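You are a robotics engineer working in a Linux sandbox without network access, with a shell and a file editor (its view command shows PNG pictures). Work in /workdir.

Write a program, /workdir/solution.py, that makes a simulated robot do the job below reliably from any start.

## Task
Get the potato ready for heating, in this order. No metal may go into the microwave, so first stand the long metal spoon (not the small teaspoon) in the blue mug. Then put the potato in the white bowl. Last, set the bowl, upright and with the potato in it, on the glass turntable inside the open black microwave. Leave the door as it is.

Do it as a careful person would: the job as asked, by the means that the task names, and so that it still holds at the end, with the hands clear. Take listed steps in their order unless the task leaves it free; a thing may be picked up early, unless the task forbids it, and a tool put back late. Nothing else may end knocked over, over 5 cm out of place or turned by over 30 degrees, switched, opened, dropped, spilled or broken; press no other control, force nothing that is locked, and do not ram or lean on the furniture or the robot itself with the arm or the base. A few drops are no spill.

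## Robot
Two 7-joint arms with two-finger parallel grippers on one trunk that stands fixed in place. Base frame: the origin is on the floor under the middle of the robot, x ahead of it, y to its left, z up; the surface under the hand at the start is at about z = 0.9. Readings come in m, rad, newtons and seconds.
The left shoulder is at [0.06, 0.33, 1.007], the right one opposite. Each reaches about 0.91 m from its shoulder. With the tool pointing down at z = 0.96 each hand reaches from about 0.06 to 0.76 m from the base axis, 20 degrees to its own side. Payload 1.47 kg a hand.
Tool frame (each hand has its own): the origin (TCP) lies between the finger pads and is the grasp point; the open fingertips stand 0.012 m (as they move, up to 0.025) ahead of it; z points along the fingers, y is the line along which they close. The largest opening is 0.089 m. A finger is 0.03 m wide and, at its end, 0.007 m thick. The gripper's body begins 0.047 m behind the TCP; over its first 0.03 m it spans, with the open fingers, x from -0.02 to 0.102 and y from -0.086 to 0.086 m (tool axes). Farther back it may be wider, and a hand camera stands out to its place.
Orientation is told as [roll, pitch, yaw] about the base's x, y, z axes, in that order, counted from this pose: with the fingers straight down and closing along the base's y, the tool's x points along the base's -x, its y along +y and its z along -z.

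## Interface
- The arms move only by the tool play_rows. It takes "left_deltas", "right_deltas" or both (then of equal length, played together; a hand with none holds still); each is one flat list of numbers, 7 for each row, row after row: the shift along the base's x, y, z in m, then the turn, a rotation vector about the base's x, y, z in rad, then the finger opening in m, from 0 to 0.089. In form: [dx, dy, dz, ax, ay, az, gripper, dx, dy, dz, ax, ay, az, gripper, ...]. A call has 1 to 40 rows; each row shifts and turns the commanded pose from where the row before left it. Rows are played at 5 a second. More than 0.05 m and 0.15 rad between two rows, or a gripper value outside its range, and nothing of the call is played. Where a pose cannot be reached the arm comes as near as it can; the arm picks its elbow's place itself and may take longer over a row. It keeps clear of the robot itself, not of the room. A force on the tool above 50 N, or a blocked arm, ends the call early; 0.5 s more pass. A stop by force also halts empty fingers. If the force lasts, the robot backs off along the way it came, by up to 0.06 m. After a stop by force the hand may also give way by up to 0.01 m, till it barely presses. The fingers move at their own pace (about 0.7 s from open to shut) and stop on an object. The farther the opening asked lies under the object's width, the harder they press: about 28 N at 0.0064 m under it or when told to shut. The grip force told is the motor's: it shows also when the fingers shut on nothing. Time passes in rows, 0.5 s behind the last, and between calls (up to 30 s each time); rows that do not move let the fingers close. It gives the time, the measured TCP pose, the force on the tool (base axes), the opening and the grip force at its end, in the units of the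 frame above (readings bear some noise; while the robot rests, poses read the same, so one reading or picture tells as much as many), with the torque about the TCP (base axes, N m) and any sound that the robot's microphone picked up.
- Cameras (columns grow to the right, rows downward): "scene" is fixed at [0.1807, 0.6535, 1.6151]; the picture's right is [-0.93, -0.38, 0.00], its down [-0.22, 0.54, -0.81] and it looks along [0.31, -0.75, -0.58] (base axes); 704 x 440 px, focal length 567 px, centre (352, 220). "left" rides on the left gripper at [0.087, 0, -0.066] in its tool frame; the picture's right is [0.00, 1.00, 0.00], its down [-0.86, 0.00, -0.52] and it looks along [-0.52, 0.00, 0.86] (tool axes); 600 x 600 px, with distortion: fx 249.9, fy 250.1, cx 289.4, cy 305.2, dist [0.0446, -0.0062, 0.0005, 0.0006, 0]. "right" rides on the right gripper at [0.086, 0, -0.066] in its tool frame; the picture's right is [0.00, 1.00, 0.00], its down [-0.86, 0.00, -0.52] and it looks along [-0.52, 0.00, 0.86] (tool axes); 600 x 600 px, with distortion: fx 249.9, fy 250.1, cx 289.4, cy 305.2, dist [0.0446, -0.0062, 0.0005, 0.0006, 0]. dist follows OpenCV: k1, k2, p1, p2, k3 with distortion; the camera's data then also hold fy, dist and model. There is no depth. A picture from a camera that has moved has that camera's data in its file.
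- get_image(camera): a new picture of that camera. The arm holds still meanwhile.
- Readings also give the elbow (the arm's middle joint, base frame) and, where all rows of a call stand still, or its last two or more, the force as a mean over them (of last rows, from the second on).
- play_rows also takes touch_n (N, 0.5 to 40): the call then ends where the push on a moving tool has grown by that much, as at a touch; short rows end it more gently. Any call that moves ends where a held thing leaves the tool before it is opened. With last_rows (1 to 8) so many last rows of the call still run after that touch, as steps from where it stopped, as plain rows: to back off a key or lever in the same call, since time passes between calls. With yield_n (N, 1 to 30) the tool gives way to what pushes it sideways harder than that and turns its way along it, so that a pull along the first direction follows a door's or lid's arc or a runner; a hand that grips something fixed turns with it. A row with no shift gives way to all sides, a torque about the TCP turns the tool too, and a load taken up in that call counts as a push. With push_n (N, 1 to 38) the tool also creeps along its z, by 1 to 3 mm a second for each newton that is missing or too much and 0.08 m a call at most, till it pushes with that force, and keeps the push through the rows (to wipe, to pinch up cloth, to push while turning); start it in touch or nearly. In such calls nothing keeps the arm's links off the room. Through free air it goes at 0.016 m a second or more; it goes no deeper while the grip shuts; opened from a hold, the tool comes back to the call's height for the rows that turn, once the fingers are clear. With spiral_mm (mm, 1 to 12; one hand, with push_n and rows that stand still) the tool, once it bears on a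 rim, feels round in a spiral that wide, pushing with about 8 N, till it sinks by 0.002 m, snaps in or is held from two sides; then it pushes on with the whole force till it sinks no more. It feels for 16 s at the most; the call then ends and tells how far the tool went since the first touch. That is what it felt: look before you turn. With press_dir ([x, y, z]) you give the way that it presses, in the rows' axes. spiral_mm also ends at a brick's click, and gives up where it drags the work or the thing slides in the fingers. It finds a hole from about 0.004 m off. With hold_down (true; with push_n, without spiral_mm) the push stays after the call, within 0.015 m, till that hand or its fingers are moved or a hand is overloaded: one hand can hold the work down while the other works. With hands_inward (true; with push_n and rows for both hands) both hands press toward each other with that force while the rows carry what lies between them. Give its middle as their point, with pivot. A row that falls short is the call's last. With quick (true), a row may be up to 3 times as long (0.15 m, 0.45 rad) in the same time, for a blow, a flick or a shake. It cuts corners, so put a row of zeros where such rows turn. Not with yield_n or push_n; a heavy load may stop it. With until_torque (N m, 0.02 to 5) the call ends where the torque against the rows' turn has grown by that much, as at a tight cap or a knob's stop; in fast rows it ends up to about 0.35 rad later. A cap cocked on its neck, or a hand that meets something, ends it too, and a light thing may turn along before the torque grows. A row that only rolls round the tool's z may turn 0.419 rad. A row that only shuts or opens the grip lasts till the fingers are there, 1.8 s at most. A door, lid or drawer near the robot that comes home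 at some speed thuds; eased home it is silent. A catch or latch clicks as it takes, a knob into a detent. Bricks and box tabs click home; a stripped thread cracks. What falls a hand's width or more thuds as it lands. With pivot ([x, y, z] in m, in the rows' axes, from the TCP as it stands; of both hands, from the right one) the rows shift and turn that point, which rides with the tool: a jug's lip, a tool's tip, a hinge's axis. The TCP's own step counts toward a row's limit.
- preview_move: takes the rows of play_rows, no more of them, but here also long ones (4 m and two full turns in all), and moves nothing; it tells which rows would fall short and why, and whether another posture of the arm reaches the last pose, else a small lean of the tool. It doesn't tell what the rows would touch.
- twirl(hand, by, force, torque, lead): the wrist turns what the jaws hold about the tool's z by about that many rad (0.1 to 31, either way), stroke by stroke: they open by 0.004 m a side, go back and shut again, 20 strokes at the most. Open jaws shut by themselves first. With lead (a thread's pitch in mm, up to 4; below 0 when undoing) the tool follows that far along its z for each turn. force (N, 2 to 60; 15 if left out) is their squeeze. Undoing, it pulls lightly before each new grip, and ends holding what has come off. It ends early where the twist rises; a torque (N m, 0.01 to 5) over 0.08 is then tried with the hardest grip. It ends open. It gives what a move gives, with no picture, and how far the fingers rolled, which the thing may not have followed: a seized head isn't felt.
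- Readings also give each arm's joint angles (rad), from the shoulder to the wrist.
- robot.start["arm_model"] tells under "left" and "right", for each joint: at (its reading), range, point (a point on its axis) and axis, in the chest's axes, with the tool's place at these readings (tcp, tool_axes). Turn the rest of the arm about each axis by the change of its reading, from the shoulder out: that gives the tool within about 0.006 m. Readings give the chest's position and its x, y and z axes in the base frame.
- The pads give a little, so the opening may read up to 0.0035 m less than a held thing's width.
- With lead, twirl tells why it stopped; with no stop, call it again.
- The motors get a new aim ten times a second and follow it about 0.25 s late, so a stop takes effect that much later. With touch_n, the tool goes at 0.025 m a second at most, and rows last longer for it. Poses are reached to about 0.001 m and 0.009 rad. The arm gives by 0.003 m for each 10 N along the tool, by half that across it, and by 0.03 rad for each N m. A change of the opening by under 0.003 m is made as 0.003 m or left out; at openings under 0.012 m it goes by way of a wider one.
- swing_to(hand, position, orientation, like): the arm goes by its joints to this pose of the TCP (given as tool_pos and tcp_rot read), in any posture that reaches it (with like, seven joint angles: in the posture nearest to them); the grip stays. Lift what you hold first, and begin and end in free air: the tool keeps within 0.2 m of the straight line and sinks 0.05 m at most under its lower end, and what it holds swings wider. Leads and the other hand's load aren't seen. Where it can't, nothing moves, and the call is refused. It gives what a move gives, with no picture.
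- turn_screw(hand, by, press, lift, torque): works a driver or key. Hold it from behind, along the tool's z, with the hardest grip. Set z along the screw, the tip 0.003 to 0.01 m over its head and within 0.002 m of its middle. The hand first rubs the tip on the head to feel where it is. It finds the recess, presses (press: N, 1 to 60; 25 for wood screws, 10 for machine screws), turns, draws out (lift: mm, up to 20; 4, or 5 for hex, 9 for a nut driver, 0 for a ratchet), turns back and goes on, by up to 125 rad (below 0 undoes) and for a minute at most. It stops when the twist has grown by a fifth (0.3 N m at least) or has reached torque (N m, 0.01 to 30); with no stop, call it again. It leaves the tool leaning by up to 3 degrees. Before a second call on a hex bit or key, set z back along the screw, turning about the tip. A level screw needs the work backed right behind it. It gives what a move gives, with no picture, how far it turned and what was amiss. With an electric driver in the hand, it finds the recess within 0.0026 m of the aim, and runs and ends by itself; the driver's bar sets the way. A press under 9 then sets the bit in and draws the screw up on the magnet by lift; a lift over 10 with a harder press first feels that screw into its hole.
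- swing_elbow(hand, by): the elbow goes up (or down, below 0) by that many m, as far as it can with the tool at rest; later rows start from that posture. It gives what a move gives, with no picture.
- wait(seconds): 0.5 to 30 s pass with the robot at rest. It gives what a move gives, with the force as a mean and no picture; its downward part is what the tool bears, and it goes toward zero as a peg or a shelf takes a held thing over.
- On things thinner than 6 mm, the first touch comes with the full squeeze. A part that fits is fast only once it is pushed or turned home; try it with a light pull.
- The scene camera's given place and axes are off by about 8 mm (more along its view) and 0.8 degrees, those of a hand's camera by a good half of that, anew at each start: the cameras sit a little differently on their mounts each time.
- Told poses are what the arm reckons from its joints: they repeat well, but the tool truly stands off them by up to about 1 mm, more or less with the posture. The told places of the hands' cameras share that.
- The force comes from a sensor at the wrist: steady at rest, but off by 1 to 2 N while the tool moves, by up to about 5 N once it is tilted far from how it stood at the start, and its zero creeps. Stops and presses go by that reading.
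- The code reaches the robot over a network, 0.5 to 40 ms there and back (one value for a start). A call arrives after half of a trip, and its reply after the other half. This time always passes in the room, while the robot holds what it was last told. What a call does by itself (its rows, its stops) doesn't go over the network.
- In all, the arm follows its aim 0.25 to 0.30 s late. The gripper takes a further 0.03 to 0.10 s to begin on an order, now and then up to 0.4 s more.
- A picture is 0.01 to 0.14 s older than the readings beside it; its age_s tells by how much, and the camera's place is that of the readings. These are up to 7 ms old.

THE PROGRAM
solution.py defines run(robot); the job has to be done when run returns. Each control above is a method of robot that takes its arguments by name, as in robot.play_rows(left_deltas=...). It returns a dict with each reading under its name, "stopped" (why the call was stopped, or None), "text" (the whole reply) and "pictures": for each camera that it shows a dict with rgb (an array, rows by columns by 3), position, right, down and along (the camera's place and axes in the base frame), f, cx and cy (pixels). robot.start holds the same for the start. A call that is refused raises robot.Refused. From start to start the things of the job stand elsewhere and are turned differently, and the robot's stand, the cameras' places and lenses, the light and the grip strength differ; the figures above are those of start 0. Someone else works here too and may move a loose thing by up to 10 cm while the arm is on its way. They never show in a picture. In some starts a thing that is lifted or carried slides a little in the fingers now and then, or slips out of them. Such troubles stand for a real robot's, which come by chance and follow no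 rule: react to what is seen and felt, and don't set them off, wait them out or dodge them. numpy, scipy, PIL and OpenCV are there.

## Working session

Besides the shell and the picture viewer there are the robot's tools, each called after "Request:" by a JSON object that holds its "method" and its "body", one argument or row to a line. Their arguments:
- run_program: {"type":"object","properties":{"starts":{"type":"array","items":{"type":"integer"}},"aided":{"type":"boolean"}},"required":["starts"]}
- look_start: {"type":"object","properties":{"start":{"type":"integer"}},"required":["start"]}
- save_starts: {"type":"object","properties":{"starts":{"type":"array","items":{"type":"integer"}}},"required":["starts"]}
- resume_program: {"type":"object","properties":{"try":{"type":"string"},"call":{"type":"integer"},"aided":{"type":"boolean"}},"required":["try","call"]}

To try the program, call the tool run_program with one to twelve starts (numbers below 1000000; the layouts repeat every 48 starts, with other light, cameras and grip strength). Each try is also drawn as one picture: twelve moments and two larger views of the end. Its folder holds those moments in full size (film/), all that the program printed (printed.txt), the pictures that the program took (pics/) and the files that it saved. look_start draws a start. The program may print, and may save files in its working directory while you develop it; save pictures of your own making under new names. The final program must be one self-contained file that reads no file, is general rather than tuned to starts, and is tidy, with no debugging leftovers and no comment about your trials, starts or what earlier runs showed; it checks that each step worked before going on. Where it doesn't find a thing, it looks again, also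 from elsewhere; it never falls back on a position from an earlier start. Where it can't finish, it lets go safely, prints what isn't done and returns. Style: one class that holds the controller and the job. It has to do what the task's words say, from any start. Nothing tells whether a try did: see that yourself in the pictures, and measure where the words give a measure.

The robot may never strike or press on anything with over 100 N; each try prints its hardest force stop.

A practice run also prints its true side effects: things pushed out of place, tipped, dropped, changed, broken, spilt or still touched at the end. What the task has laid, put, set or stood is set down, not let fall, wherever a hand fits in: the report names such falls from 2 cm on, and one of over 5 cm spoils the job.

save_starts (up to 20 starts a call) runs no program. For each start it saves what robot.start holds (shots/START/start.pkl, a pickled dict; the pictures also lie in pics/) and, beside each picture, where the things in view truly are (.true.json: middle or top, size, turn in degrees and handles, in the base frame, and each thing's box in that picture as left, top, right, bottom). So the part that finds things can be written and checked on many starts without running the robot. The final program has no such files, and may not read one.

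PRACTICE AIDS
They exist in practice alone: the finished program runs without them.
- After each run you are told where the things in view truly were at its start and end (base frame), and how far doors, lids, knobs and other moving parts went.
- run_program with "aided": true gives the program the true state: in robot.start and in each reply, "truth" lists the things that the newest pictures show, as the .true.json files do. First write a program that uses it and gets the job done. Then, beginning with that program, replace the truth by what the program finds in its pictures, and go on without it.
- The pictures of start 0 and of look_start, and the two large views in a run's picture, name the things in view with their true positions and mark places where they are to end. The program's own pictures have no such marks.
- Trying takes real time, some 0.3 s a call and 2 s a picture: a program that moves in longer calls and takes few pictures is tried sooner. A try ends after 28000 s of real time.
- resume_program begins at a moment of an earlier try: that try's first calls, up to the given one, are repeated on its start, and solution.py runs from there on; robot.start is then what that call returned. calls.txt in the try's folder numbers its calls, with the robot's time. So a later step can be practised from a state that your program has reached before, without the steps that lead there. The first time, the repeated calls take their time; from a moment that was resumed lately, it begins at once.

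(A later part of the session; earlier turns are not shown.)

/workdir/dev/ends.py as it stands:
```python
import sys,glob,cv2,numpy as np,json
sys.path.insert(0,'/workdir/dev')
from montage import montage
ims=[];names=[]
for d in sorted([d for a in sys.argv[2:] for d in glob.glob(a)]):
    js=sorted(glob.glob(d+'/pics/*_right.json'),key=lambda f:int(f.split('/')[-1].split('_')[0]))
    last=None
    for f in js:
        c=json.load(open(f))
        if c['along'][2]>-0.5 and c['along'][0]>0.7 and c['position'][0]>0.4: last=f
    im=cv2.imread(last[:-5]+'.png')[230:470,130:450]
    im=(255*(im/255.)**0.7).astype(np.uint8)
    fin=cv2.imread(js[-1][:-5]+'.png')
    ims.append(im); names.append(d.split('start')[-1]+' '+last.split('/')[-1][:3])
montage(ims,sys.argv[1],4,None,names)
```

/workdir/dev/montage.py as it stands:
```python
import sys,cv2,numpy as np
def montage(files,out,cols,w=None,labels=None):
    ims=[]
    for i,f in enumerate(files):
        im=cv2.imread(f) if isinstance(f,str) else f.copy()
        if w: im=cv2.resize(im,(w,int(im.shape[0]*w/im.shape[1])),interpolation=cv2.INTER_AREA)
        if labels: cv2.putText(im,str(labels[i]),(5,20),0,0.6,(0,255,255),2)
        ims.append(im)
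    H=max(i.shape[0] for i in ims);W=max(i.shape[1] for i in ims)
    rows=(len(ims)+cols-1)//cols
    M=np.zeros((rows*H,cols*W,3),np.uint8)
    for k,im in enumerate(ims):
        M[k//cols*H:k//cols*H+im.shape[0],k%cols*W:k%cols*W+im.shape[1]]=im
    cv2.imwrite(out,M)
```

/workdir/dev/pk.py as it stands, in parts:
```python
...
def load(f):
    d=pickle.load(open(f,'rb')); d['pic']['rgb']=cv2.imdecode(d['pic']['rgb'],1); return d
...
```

Request:
{"method": "run_program", "body": {
  "starts": [30001,30027,30030,30016,30034,30046,30018,30022,30014,30015,30017,30019]
}}

```text
start 30001: the program ran to its end; ended at 215 s after 133 calls; force stops 0; side effects: none; picture: runs/034_start30001/film.png
truly, at the start (base frame, m): spoon middle [0.525, -0.014, 0.959], turned -81.0 degrees; mug middle [0.301, -0.036, 0.947], turned -132.0 degrees; potato middle [0.282, 0.102, 0.926], turned -85.0 degrees; cereal bowl middle [0.53, -0.07, 0.934], turned -90.0 degrees; microwave cavity top [0.923, -0.23, 0.965], turned -106.0 degrees; microwave door middle [0.661, 0.062, 1.042], turned to 100.0 degrees (shut 0.0, open 100.0); thaw by time key middle [0.702, -0.394, 1.101], slid to -0.0 (shut 0.0, open 0.001); thaw by weight key middle [0.693, -0.424, 1.101], slid to -0.0 (shut 0.0, open 0.001); mixed vegetables key middle [0.704, -0.389, 1.065], slid to -0.0 (shut 0.0, open 0.001)
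truly, at the end (base frame, m): spoon middle [0.282, -0.014, 0.988], turned -14.0 degrees; mug middle [0.301, -0.036, 0.947], turned -132.0 degrees; potato middle [0.921, -0.228, 0.999], turned 108.0 degrees; cereal bowl middle [0.921, -0.229, 0.999], turned -151.0 degrees; microwave door middle [0.661, 0.062, 1.042], turned to 100.0 degrees (shut 0.0, open 100.0)
truly, parts that move: microwave door turns from 0 (shut) to 100 (open) degrees: 100 at the start, 100 to 100 on the way, 100 at the end; thaw by time key slides from 0 (shut) to 1 (open) mm: -0 at the start, -0 to -0 on the way, -0 at the end; thaw by weight key slides from 0 (shut) to 1 (open) mm: -0 at the start, -0 to -0 on the way, -0 at the end; mixed vegetables key slides from 0 (shut) to 1 (open) mm: -0 at the start, -0 to -0 on the way, -0 at the end; ten min key slides from 0 (shut) to 1 (open) mm: -0 at the start, -0 to -0 on the way, -0 at the end; cook power key slides from 0 (shut) to 1 (open) mm: -0 at the start, -0 to -0 on the way, -0 at the end; weight down key slides from 0 (shut) to 1 (open) mm: -0 at the start, -0 to -0 on the way, -0 at the end; popcorn key slides from 0 (shut) to 1 (open) mm: -0 at the start, -0 to -0 on the way, -0 at the end
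Done: the spoon stands in the mug, and the bowl with the potato on the turntable.

start 30027: the program ran to its end; ended at 199 s after 119 calls; force stops 0; side effects: none; picture: runs/034_start30027/film.png
truly, at the start (base frame, m): spoon middle [0.475, -0.014, 0.959], turned -81.0 degrees; mug middle [0.266, 0.056, 0.947], turned -4.0 degrees; potato middle [0.289, -0.047, 0.926], turned -165.0 degrees; cereal bowl middle [0.48, -0.07, 0.934], turned -90.0 degrees; microwave cavity top [0.873, -0.23, 0.965], turned -106.0 degrees; microwave door middle [0.611, 0.062, 1.042], turned to 100.0 degrees (shut 0.0, open 100.0); bun top middle [0.601, 0.35, 0.95]; beef patty middle [0.601, 0.347, 0.928]; cook power key middle [0.648, -0.409, 1.031], slid to -0.0 (shut 0.0, open 0.001); bun base middle [0.599, 0.35, 0.914]; burger plate middle [0.6, 0.35, 0.91], turned -90.0 degrees; countdown key middle [0.652, -0.393, 0.997], slid to -0.0 (shut 0.0, open 0.001)
truly, at the end (base frame, m): spoon middle [0.241, 0.085, 0.984], turned -76.0 degrees; mug middle [0.266, 0.056, 0.947], turned -4.0 degrees; potato middle [0.871, -0.23, 0.999], turned 119.0 degrees; cereal bowl middle [0.87, -0.229, 0.999], turned -133.0 degrees; microwave door middle [0.611, 0.062, 1.042], turned to 100.0 degrees (shut 0.0, open 100.0)
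truly, parts that move: microwave door turns from 0 (shut) to 100 (open) degrees: 100 at the start, 100 to 100 on the way, 100 at the end; cook power key slides from 0 (shut) to 1 (open) mm: -0 at the start, -0 to -0 on the way, -0 at the end; countdown key slides from 0 (shut) to 1 (open) mm: -0 at the start, -0 to -0 on the way, -0 at the end; stop key slides from 0 (shut) to 1 (open) mm: -0 at the start, -0 to -0 on the way, -0 at the end; burger carton lid turns from 0 (shut) to 150 (open) degrees: -0 at the start, -0 to -0 on the way, -0 at the end; thaw by time key slides from 0 (shut) to 1 (open) mm: -0 at the start, -0 to -0 on the way, -0 at the end; popcorn key slides from 0 (shut) to 1 (open) mm: -0 at the start, -0 to -0 on the way, -0 at the end; thaw by weight key slides from 0 (shut) to 1 (open) mm: -0 at the start, -0 to -0 on the way, -0 at the end
Done: the spoon stands in the mug, and the bowl with the potato on the turntable.

start 30030: the program ran to its end; ended at 190 s after 108 calls; force stops 0; side effects: none; picture: runs/034_start30030/film.png
truly, at the start (base frame, m): spoon middle [0.475, 0.036, 0.959], turned -81.0 degrees; mug middle [0.272, 0.141, 0.947], turned -11.0 degrees; potato middle [0.239, 0.018, 0.926], turned 104.0 degrees; cereal bowl middle [0.48, -0.02, 0.934], turned -90.0 degrees; microwave cavity top [0.873, -0.18, 0.965], turned -106.0 degrees; microwave door middle [0.611, 0.112, 1.042], turned to 100.0 degrees (shut 0.0, open 100.0); bun top middle [0.601, 0.4, 0.95]; beef patty middle [0.601, 0.397, 0.928]; bun base middle [0.599, 0.4, 0.914]
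truly, at the end (base frame, m): spoon middle [0.245, 0.176, 0.988], turned -75.0 degrees; mug middle [0.272, 0.141, 0.947], turned -11.0 degrees; potato middle [0.869, -0.177, 0.999], turned 109.0 degrees; cereal bowl middle [0.868, -0.178, 0.999], turned -150.0 degrees; microwave door middle [0.611, 0.112, 1.042], turned to 100.0 degrees (shut 0.0, open 100.0)
truly, parts that move: microwave door turns from 0 (shut) to 100 (open) degrees: 100 at the start, 100 to 100 on the way, 100 at the end; thaw by time key slides from 0 (shut) to 1 (open) mm: -0 at the start, -0 to -0 on the way, -0 at the end; popcorn key slides from 0 (shut) to 1 (open) mm: -0 at the start, -0 to -0 on the way, -0 at the end; thaw by weight key slides from 0 (shut) to 1 (open) mm: -0 at the start, -0 to -0 on the way, -0 at the end; mixed vegetables key slides from 0 (shut) to 1 (open) mm: -0 at the start, -0 to -0 on the way, -0 at the end; ten min key slides from 0 (shut) to 1 (open) mm: -0 at the start, -0 to -0 on the way, -0 at the end; one min key slides from 0 (shut) to 1 (open) mm: -0 at the start, -0 to -0 on the way, -0 at the end; ten sec key slides from 0 (shut) to 1 (open) mm: -0 at the start, -0 to -0 on the way, -0 at the end
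Done: the spoon stands in the mug, and the bowl with the potato on the turntable.

start 30016: the program ran to its end; ended at 208 s after 126 calls; force stops 0; side effects: none; picture: runs/034_start30016/film.png
truly, at the start (base frame, m): spoon middle [0.475, -0.014, 0.959], turned -81.0 degrees; mug middle [0.347, 0.085, 0.947], turned 90.0 degrees; potato middle [0.246, -0.049, 0.926], turned 93.0 degrees; cereal bowl middle [0.48, -0.07, 0.934], turned -90.0 degrees; microwave cavity top [0.873, -0.23, 0.965], turned -106.0 degrees; microwave door middle [0.611, 0.062, 1.042], turned to 100.0 degrees (shut 0.0, open 100.0); bun top middle [0.601, 0.35, 0.95]; beef patty middle [0.601, 0.347, 0.928]; bun base middle [0.599, 0.35, 0.914]; burger plate middle [0.6, 0.35, 0.91], turned -90.0 degrees; phone charger middle [0.816, -0.038, 1.186], turned -16.0 degrees
truly, at the end (base frame, m): spoon middle [0.328, 0.087, 0.983], turned -46.0 degrees; mug middle [0.347, 0.085, 0.947], turned 90.0 degrees; potato middle [0.875, -0.232, 1.0], turned 109.0 degrees; cereal bowl middle [0.871, -0.231, 0.999], turned -151.0 degrees; microwave door middle [0.611, 0.062, 1.042], turned to 100.0 degrees (shut 0.0, open 100.0)
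truly, parts that move: microwave door turns from 0 (shut) to 100 (open) degrees: 100 at the start, 100 to 100 on the way, 100 at the end; thaw by time key slides from 0 (shut) to 1 (open) mm: -0 at the start, -0 to -0 on the way, -0 at the end; thaw by weight key slides from 0 (shut) to 1 (open) mm: -0 at the start, -0 to -0 on the way, -0 at the end; burger carton lid turns from 0 (shut) to 150 (open) degrees: -0 at the start, -0 to -0 on the way, -0 at the end; cook power key slides from 0 (shut) to 1 (open) mm: -0 at the start, -0 to -0 on the way, -0 at the end; countdown key slides from 0 (shut) to 1 (open) mm: -0 at the start, -0 to -0 on the way, -0 at the end; popcorn key slides from 0 (shut) to 1 (open) mm: -0 at the start, -0 to -0 on the way, -0 at the end; mixed vegetables key slides from 0 (shut) to 1 (open) mm: -0 at the start, -0 to -0 on the way, -0 at the end
Done: the spoon stands in the mug, and the bowl with the potato on the turntable.

start 30034: the program ran to its end; ended at 184 s after 104 calls; force stops 0; side effects: none; picture: runs/034_start30034/film.png
truly, at the start (base frame, m): spoon middle [0.525, -0.064, 0.959], turned -81.0 degrees; mug middle [0.333, 0.068, 0.947], turned 118.0 degrees; potato middle [0.338, -0.083, 0.926], turned 109.0 degrees; cereal bowl middle [0.53, -0.12, 0.934], turned -90.0 degrees; microwave cavity top [0.923, -0.28, 0.965], turned -106.0 degrees; microwave door middle [0.661, 0.012, 1.042], turned to 100.0 degrees (shut 0.0, open 100.0); phone charger middle [0.866, -0.087, 1.186], turned -16.0 degrees; bun top middle [0.651, 0.3, 0.95]; beef patty middle [0.651, 0.297, 0.928]; bun base middle [0.649, 0.3, 0.914]; burger plate middle [0.65, 0.3, 0.91], turned -90.0 degrees; brown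 sauce bottle flip lid middle [0.88, 0.26, 1.1], turned to -0.0 degrees (shut 0.0, open 150.0)
truly, at the end (base frame, m): spoon middle [0.334, 0.08, 0.984], turned -75.0 degrees; mug middle [0.333, 0.068, 0.947], turned 118.0 degrees; cereal bowl middle [0.918, -0.278, 0.999], turned -150.0 degrees; microwave door middle [0.661, 0.012, 1.042], turned to 100.0 degrees (shut 0.0, open 100.0)
truly, parts that move: microwave door turns from 0 (shut) to 100 (open) degrees: 100 at the start, 100 to 100 on the way, 100 at the end; brown sauce bottle flip lid turns from 0 (shut) to 150 (open) degrees: -0 at the start, -0 to -0 on the way, -0 at the end; thaw by time key slides from 0 (shut) to 1 (open) mm: -0 at the start, -0 to -0 on the way, -0 at the end; thaw by weight key slides from 0 (shut) to 1 (open) mm: -0 at the start, -0 to -0 on the way, -0 at the end; popcorn key slides from 0 (shut) to 1 (open) mm: -0 at the start, -0 to -0 on the way, -0 at the end; mixed vegetables key slides from 0 (shut) to 1 (open) mm: -0 at the start, -0 to -0 on the way, -0 at the end; baked potato key slides from 0 (shut) to 1 (open) mm: -0 at the start, -0 to -0 on the way, -0 at the end; ten min key slides from 0 (shut) to 1 (open) mm: -0 at the start, -0 to -0 on the way, -0 at the end
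Done: the spoon stands in the mug, and the bowl with the potato on the turntable.

start 30046: the program ran to its end; ended at 187 s after 109 calls; force stops 0; side effects: none; picture: runs/034_start30046/film.png
truly, at the start (base frame, m): spoon middle [0.475, 0.036, 0.959], turned -81.0 degrees; mug middle [0.331, 0.064, 0.947], turned -80.0 degrees; potato middle [0.263, -0.062, 0.926], turned 0.0 degrees; cereal bowl middle [0.48, -0.02, 0.934], turned -90.0 degrees; microwave cavity top [0.873, -0.18, 0.965], turned -106.0 degrees; microwave door middle [0.611, 0.112, 1.042], turned to 100.0 degrees (shut 0.0, open 100.0); bun top middle [0.601, 0.4, 0.95]
truly, at the end (base frame, m): spoon middle [0.322, 0.109, 0.983], turned -76.0 degrees; mug middle [0.331, 0.064, 0.947], turned -80.0 degrees; potato middle [0.867, -0.178, 0.999], turned -69.0 degrees; cereal bowl middle [0.869, -0.179, 0.999], turned -148.0 degrees; microwave door middle [0.611, 0.112, 1.042], turned to 100.0 degrees (shut 0.0, open 100.0)
truly, parts that move: microwave door turns from 0 (shut) to 100 (open) degrees: 100 at the start, 100 to 100 on the way, 100 at the end; thaw by time key slides from 0 (shut) to 1 (open) mm: -0 at the start, -0 to -0 on the way, -0 at the end; popcorn key slides from 0 (shut) to 1 (open) mm: -0 at the start, -0 to -0 on the way, -0 at the end; thaw by weight key slides from 0 (shut) to 1 (open) mm: -0 at the start, -0 to -0 on the way, -0 at the end; mixed vegetables key slides from 0 (shut) to 1 (open) mm: -0 at the start, -0 to -0 on the way, -0 at the end; ten min key slides from 0 (shut) to 1 (open) mm: -0 at the start, -0 to -0 on the way, -0 at the end; cook power key slides from 0 (shut) to 1 (open) mm: -0 at the start,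 -0 to -0 on the way, -0 at the end; weight down key slides from 0 (shut) to 1 (open) mm: -0 at the start, -0 to -0 on the way, -0 at the end
Done: the spoon stands in the mug, and the bowl with the potato on the turntable.

start 30018: the program ran to its end; ended at 188 s after 105 calls; force stops 0; side effects: none; picture: runs/034_start30018/film.png
truly, at the start (base frame, m): spoon middle [0.525, 0.036, 0.959], turned -81.0 degrees; mug middle [0.289, 0.053, 0.947], turned 75.0 degrees; potato middle [0.343, -0.101, 0.926], turned 157.0 degrees; cereal bowl middle [0.53, -0.02, 0.934], turned -90.0 degrees; microwave cavity top [0.923, -0.18, 0.965], turned -106.0 degrees; microwave door middle [0.661, 0.112, 1.042], turned to 100.0 degrees (shut 0.0, open 100.0)
truly, at the end (base frame, m): spoon middle [0.278, 0.062, 0.982], turned -76.0 degrees; mug middle [0.289, 0.053, 0.947], turned 75.0 degrees; potato middle [0.92, -0.178, 0.999], turned 105.0 degrees; cereal bowl middle [0.92, -0.18, 0.999], turned -152.0 degrees; microwave door middle [0.661, 0.112, 1.042], turned to 100.0 degrees (shut 0.0, open 100.0)
truly, parts that move: microwave door turns from 0 (shut) to 100 (open) degrees: 100 at the start, 100 to 100 on the way, 100 at the end; thaw by time key slides from 0 (shut) to 1 (open) mm: -0 at the start, -0 to -0 on the way, -0 at the end; thaw by weight key slides from 0 (shut) to 1 (open) mm: -0 at the start, -0 to -0 on the way, -0 at the end; popcorn key slides from 0 (shut) to 1 (open) mm: -0 at the start, -0 to -0 on the way, -0 at the end; baked potato key slides from 0 (shut) to 1 (open) mm: -0 at the start, -0 to -0 on the way, -0 at the end; mixed vegetables key slides from 0 (shut) to 1 (open) mm: -0 at the start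, -0 to -0 on the way, -0 at the end; pizza key slides from 0 (shut) to 1 (open) mm: -0 at the start, -0 to -0 on the way, -0 at the end; hot drink key slides from 0 (shut) to 1 (open) mm: -0 at the start, -0 to -0 on the way, -0 at the end
Done: the spoon stands in the mug, and the bowl with the potato on the turntable.

start 30022: the program ran to its end; ended at 217 s after 138 calls; force stops 0; side effects: none; picture: runs/034_start30022/film.png
truly, at the start (base frame, m): spoon middle [0.475, -0.014, 0.959], turned -81.0 degrees; mug middle [0.333, 0.108, 0.947], turned 159.0 degrees; potato middle [0.287, -0.069, 0.926], turned 67.0 degrees; cereal bowl middle [0.48, -0.07, 0.934], turned -90.0 degrees; microwave cavity top [0.873, -0.23, 0.965], turned -106.0 degrees; microwave door middle [0.611, 0.062, 1.042], turned to 100.0 degrees (shut 0.0, open 100.0); thaw by time key middle [0.652, -0.393, 1.101], slid to -0.0 (shut 0.0, open 0.001); thaw by weight key middle [0.644, -0.424, 1.101], slid to -0.0 (shut 0.0, open 0.001); popcorn key middle [0.654, -0.389, 1.081], slid to -0.0 (shut 0.0, open 0.001); baked potato key middle [0.648, -0.409, 1.081], slid to -0.0 (shut 0.0, open 0.001); mixed vegetables key middle [0.654, -0.389, 1.065], slid to -0.0 (shut 0.0, open 0.001); pizza key middle [0.642, -0.429, 1.081], slid to -0.0 (shut 0.0, open 0.001); hot drink key middle [0.648, -0.409, 1.065], slid to -0.0 (shut 0.0, open 0.001); ready meal key middle [0.642, -0.429, 1.065], slid to -0.0 (shut 0.0, open 0.001); ten min key middle [0.654, -0.388, 1.046], slid to -0.0 (shut 0.0, open 0.001); one min key middle [0.648, -0.409, 1.046], slid to -0.0 (shut 0.0, open 0.001)
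truly, at the end (base frame, m): spoon middle [0.332, 0.123, 0.983], turned -45.0 degrees; mug middle [0.333, 0.108, 0.947], turned 160.0 degrees; potato middle [0.868, -0.227, 0.999], turned -72.0 degrees; cereal bowl middle [0.87, -0.227, 0.999], turned -150.0 degrees; microwave door middle [0.611, 0.062, 1.042], turned to 100.0 degrees (shut 0.0, open 100.0)
truly, parts that move: microwave door turns from 0 (shut) to 100 (open) degrees: 100 at the start, 100 to 100 on the way, 100 at the end; thaw by time key slides from 0 (shut) to 1 (open) mm: -0 at the start, -0 to -0 on the way, -0 at the end; thaw by weight key slides from 0 (shut) to 1 (open) mm: -0 at the start, -0 to -0 on the way, -0 at the end; popcorn key slides from 0 (shut) to 1 (open) mm: -0 at the start, -0 to -0 on the way, -0 at the end; baked potato key slides from 0 (shut) to 1 (open) mm: -0 at the start, -0 to -0 on the way, -0 at the end; mixed vegetables key slides from 0 (shut) to 1 (open) mm: -0 at the start, -0 to -0 on the way, -0 at the end; pizza key slides from 0 (shut) to 1 (open) mm: -0 at the start, -0 to -0 on the way, -0 at the end; hot drink key slides from 0 (shut) to 1 (open) mm: -0 at the start, -0 to -0 on the way, -0 at the end
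Done: the spoon stands in the mug, and the bowl with the potato on the turntable.

start 30014: the program ran to its end; ended at 177 s after 98 calls; force stops 0; side effects: none; picture: runs/034_start30014/film.png
truly, at the start (base frame, m): spoon middle [0.525, -0.014, 0.959], turned -81.0 degrees; mug middle [0.305, 0.091, 0.947], turned -134.0 degrees; potato middle [0.342, -0.129, 0.926], turned 136.0 degrees; cereal bowl middle [0.53, -0.07, 0.934], turned -90.0 degrees; microwave cavity top [0.923, -0.23, 0.965], turned -106.0 degrees; microwave door middle [0.661, 0.062, 1.042], turned to 100.0 degrees (shut 0.0, open 100.0); thaw by time key middle [0.702, -0.394, 1.101], slid to -0.0 (shut 0.0, open 0.001); popcorn key middle [0.704, -0.389, 1.081], slid to -0.0 (shut 0.0, open 0.001); thaw by weight key middle [0.693, -0.424, 1.101], slid to -0.0 (shut 0.0, open 0.001); baked potato key middle [0.698, -0.409, 1.081], slid to -0.0 (shut 0.0, open 0.001); mixed vegetables key middle [0.704, -0.389, 1.065], slid to -0.0 (shut 0.0, open 0.001); pizza key middle [0.692, -0.429, 1.081], slid to -0.0 (shut 0.0, open 0.001); hot drink key middle [0.698, -0.409, 1.065], slid to -0.0 (shut 0.0, open 0.001); ten min key middle [0.704, -0.389, 1.046], slid to -0.0 (shut 0.0, open 0.001)
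truly, at the end (base frame, m): spoon middle [0.311, 0.13, 0.983], turned -75.0 degrees; mug middle [0.305, 0.091, 0.947], turned -134.0 degrees; potato middle [0.919, -0.226, 0.999], turned 109.0 degrees; cereal bowl middle [0.919, -0.227, 0.999], turned -149.0 degrees; microwave door middle [0.661, 0.062, 1.042], turned to 100.0 degrees (shut 0.0, open 100.0)
truly, parts that move: microwave door turns from 0 (shut) to 100 (open) degrees: 100 at the start, 100 to 100 on the way, 100 at the end; thaw by time key slides from 0 (shut) to 1 (open) mm: -0 at the start, -0 to -0 on the way, -0 at the end; popcorn key slides from 0 (shut) to 1 (open) mm: -0 at the start, -0 to -0 on the way, -0 at the end; thaw by weight key slides from 0 (shut) to 1 (open) mm: -0 at the start, -0 to -0 on the way, -0 at the end; baked potato key slides from 0 (shut) to 1 (open) mm: -0 at the start, -0 to -0 on the way, -0 at the end; mixed vegetables key slides from 0 (shut) to 1 (open) mm: -0 at the start, -0 to -0 on the way, -0 at the end; pizza key slides from 0 (shut) to 1 (open) mm: -0 at the start, -0 to -0 on the way, -0 at the end; hot drink key slides from 0 (shut) to 1 (open) mm: -0 at the start, -0 to -0 on the way, -0 at the end
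Done: the spoon stands in the mug, and the bowl with the potato on the turntable.

start 30015: the program ran to its end; ended at 187 s after 112 calls; force stops 0; side effects: none; picture: runs/034_start30015/film.png
truly, at the start (base frame, m): spoon middle [0.525, -0.064, 0.959], turned -81.0 degrees; mug middle [0.454, 0.09, 0.947], turned 57.0 degrees; potato middle [0.358, -0.119, 0.926], turned 75.0 degrees; cereal bowl middle [0.53, -0.12, 0.934], turned -90.0 degrees; microwave cavity top [0.923, -0.28, 0.965], turned -106.0 degrees; microwave door middle [0.661, 0.012, 1.042], turned to 100.0 degrees (shut 0.0, open 100.0)
truly, at the end (base frame, m): spoon middle [0.428, 0.054, 0.982], turned 50.0 degrees; mug middle [0.454, 0.09, 0.947], turned 57.0 degrees; potato middle [0.92, -0.276, 0.999], turned 110.0 degrees; cereal bowl middle [0.92, -0.278, 0.999], turned -149.0 degrees; microwave door middle [0.661, 0.012, 1.042], turned to 100.0 degrees (shut 0.0, open 100.0)
truly, parts that move: microwave door turns from 0 (shut) to 100 (open) degrees: 100 at the start, 100 to 100 on the way, 100 at the end; thaw by time key slides from 0 (shut) to 1 (open) mm: -0 at the start, -0 to -0 on the way, -0 at the end; popcorn key slides from 0 (shut) to 1 (open) mm: -0 at the start, -0 to -0 on the way, -0 at the end; mixed vegetables key slides from 0 (shut) to 1 (open) mm: -0 at the start, -0 to -0 on the way, -0 at the end; thaw by weight key slides from 0 (shut) to 1 (open) mm: -0 at the start, -0 to -0 on the way, -0 at the end; baked potato key slides from 0 (shut) to 1 (open) mm: -0 at the start, -0 to -0 on the way, -0 at the end; ten min key slides from 0 (shut) to 1 (open) mm: -0 at the start, -0 to -0 on the way, -0 at the end; hot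 drink key slides from 0 (shut) to 1 (open) mm: -0 at the start, -0 to -0 on the way, -0 at the end
Done: the spoon stands in the mug, and the bowl with the potato on the turntable.

start 30017: the program ran to its end; ended at 184 s after 107 calls; force stops 0; side effects: none; picture: runs/034_start30017/film.png
truly, at the start (base frame, m): spoon middle [0.475, 0.036, 0.959], turned -81.0 degrees; mug middle [0.312, 0.088, 0.947], turned 71.0 degrees; potato middle [0.311, -0.15, 0.926], turned 152.0 degrees; cereal bowl middle [0.48, -0.02, 0.934], turned -90.0 degrees; microwave cavity top [0.873, -0.18, 0.965], turned -106.0 degrees; microwave door middle [0.611, 0.112, 1.042], turned to 100.0 degrees (shut 0.0, open 100.0); phone charger middle [0.816, 0.013, 1.186], turned -16.0 degrees
truly, at the end (base frame, m): spoon middle [0.299, 0.103, 0.988], turned -75.0 degrees; mug middle [0.312, 0.088, 0.947], turned 71.0 degrees; potato middle [0.87, -0.178, 0.999], turned 108.0 degrees; cereal bowl middle [0.87, -0.179, 0.999], turned -150.0 degrees; microwave door middle [0.611, 0.112, 1.042], turned to 100.0 degrees (shut 0.0, open 100.0)
truly, parts that move: microwave door turns from 0 (shut) to 100 (open) degrees: 100 at the start, 100 to 100 on the way, 100 at the end; thaw by time key slides from 0 (shut) to 1 (open) mm: -0 at the start, -0 to -0 on the way, -0 at the end; thaw by weight key slides from 0 (shut) to 1 (open) mm: -0 at the start, -0 to -0 on the way, -0 at the end; popcorn key slides from 0 (shut) to 1 (open) mm: -0 at the start, -0 to -0 on the way, -0 at the end; baked potato key slides from 0 (shut) to 1 (open) mm: -0 at the start, -0 to -0 on the way, -0 at the end; mixed vegetables key slides from 0 (shut) to 1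 (open) mm: -0 at the start, -0 to -0 on the way, -0 at the end; pizza key slides from 0 (shut) to 1 (open) mm: -0 at the start, -0 to -0 on the way, -0 at the end; hot drink key slides from 0 (shut) to 1 (open) mm: -0 at the start, -0 to -0 on the way, -0 at the end
Done: the spoon stands in the mug, and the bowl with the potato on the turntable.

start 30019: the program ran to its end; ended at 208 s after 128 calls; force stops 0; side effects: none; picture: runs/034_start30019/film.png
truly, at the start (base frame, m): spoon middle [0.525, -0.014, 0.959], turned -81.0 degrees; mug middle [0.344, 0.041, 0.947], turned 1.0 degrees; potato middle [0.491, -0.22, 0.926], turned -173.0 degrees; cereal bowl middle [0.53, -0.07, 0.934], turned -90.0 degrees; microwave cavity top [0.923, -0.23, 0.965], turned -106.0 degrees; microwave door middle [0.661, 0.062, 1.042], turned to 100.0 degrees (shut 0.0, open 100.0); thaw by time key middle [0.702, -0.394, 1.101], slid to -0.0 (shut 0.0, open 0.001); popcorn key middle [0.704, -0.389, 1.081], slid to -0.0 (shut 0.0, open 0.001); thaw by weight key middle [0.693, -0.424, 1.101], slid to -0.0 (shut 0.0, open 0.001); baked potato key middle [0.698, -0.409, 1.081], slid to -0.0 (shut 0.0, open 0.001); mixed vegetables key middle [0.704, -0.389, 1.065], slid to -0.0 (shut 0.0, open 0.001); hot drink key middle [0.698, -0.409, 1.065], slid to -0.0 (shut 0.0, open 0.001); ten min key middle [0.704, -0.389, 1.046], slid to -0.0 (shut 0.0, open 0.001)
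truly, at the end (base frame, m): spoon middle [0.319, 0.068, 0.984], turned -73.0 degrees; mug middle [0.344, 0.041, 0.947], turned 1.0 degrees; potato middle [0.921, -0.227, 0.999], turned 108.0 degrees; cereal bowl middle [0.919, -0.227, 0.999], turned -148.0 degrees; microwave door middle [0.661, 0.062, 1.042], turned to 100.0 degrees (shut 0.0, open 100.0)
truly, parts that move: microwave door turns from 0 (shut) to 100 (open) degrees: 100 at the start, 100 to 100 on the way, 100 at the end; thaw by time key slides from 0 (shut) to 1 (open) mm: -0 at the start, -0 to -0 on the way, -0 at the end; popcorn key slides from 0 (shut) to 1 (open) mm: -0 at the start, -0 to -0 on the way, -0 at the end; thaw by weight key slides from 0 (shut) to 1 (open) mm: -0 at the start, -0 to -0 on the way, -0 at the end; baked potato key slides from 0 (shut) to 1 (open) mm: -0 at the start, -0 to -0 on the way, -0 at the end; mixed vegetables key slides from 0 (shut) to 1 (open) mm: -0 at the start, -0 to -0 on the way, -0 at the end; hot drink key slides from 0 (shut) to 1 (open) mm: -0 at the start, -0 to -0 on the way, -0 at the end; ten min key slides from 0 (shut) to 1 (open) mm: -0 at the start, -0 to -0 on the way, -0 at the end
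Done: the spoon stands in the mug, and the bowl with the potato on the turntable.
```

```bash
cd /workdir; python3 dev/ends.py /tmp/e.png 'runs/034_*'; python3 - <<'E'
import sys,glob,json,cv2,numpy as np; sys.path.insert(0,'/workdir/dev')
from montage import montage
M={30001:(0.301,-0.036,-132),30030:(0.272,0.141,-11),30017:(0.312,0.088,71),30019:(0.344,0.041,1)}
ims=[];lab=[]
for hand in ('right','left'):
  for n,(x,y,a) in M.items():
    f=sorted(glob.glob(f'runs/034_start{n}/pics/*_{hand}.json'))[-1]; c=json.load(open(f))
    m=np.array([x-0.018*np.cos(np.radians(a)),y-0.018*np.sin(np.radians(a)),0.98])-c['position']
    u=m@c['right']/(m@c['along'])*c['f']+c['cx']; v=m@c['down']/(m@c['along'])*c['f']+c['cy']
    k=2.6; im=cv2.warpAffine(cv2.imread(f[:-5]+'.png'),np.array([[k,0,160-k*u],[0,k,160-k*v]]),(320,320),flags=cv2.INTER_CUBIC)
    ims.append(im); lab.append(f'{n} {hand}')
montage(ims,'/tmp/m.png',4,None,lab)
a=cv2.imread('/tmp/m.png'); b=cv2.imread('/tmp/e.png'); cv2.imwrite('/tmp/m.png',np.vstack([a,b]))
E
```

```text
(no output)
```

View /tmp/m.png

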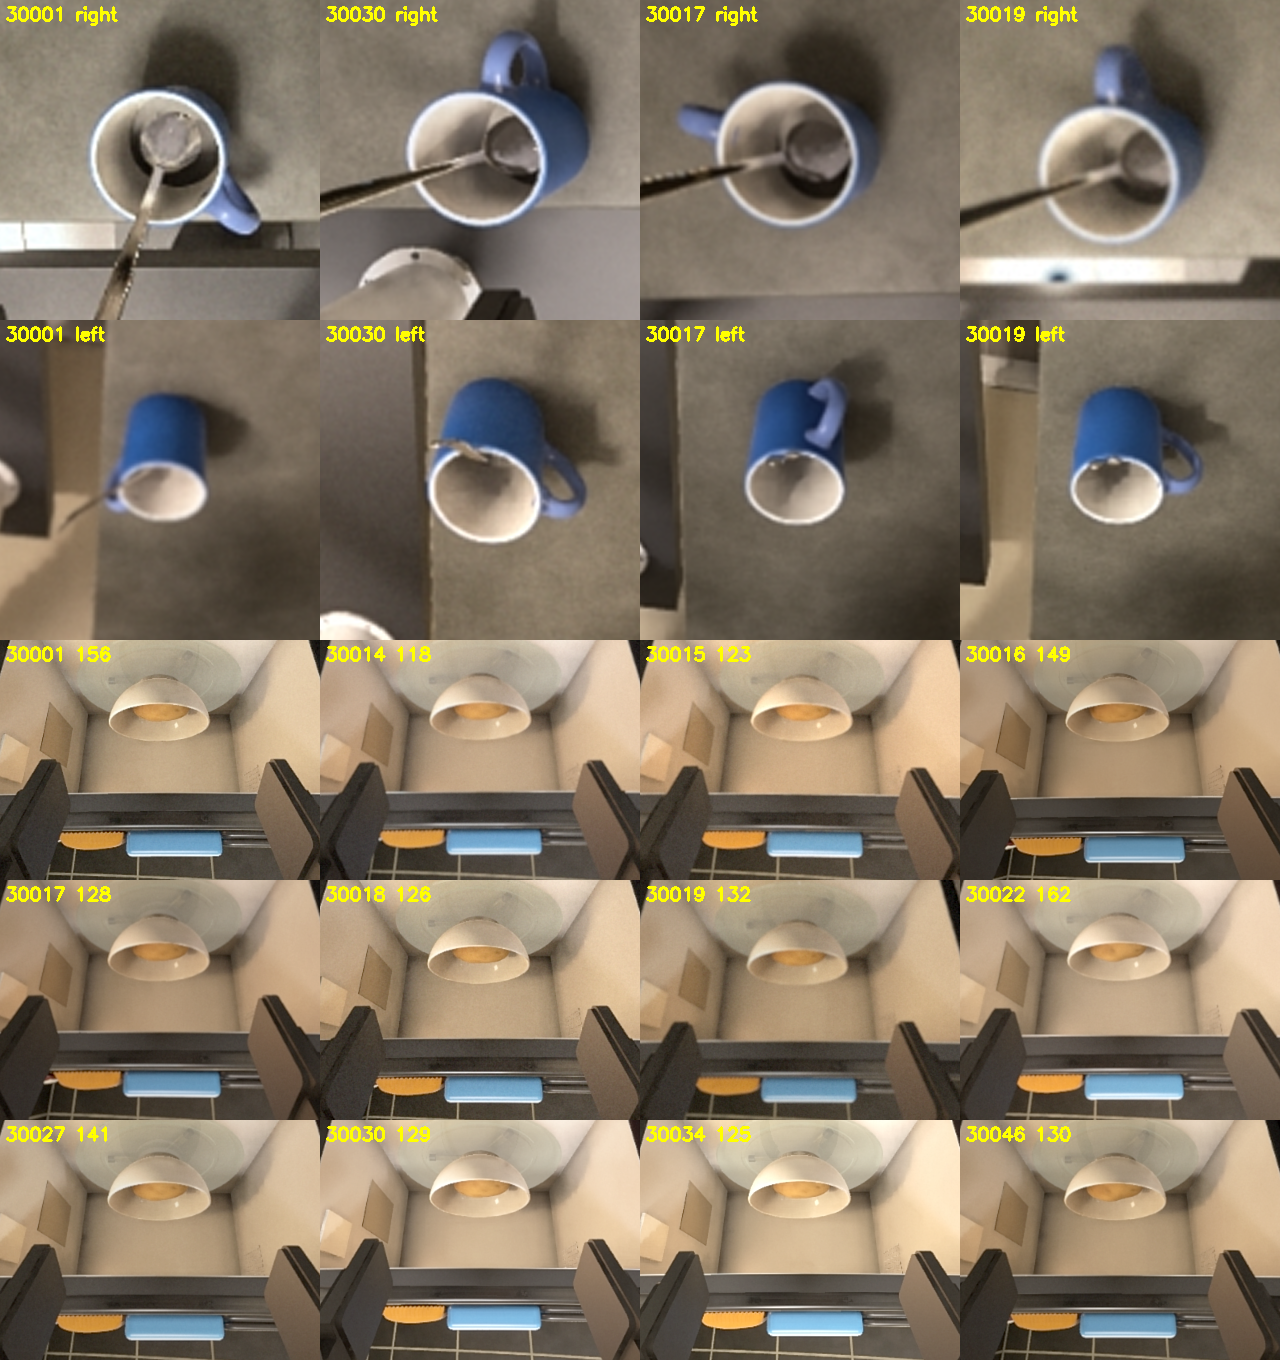

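```bash
cd /workdir; for d in runs/01[89]_* runs/020_* runs/025_* runs/033_*; do grep "TRUTH spoon" $d/log.txt | tail -1 | sed 's/.*\[//; s/\]//' | awk '{print $3, $5}'; done | sort | uniq -c | tr '\n' ';'
```

```text
      4 0.982 54;      4 0.982 55;     11 0.983 55;      1 0.984 54;      2 0.984 55;      5 0.984 56;      1 0.985 57;      2 0.986 58;      1 0.987 59;      1 0.987 60;      2 0.988 60;      1 1.152 84;
```

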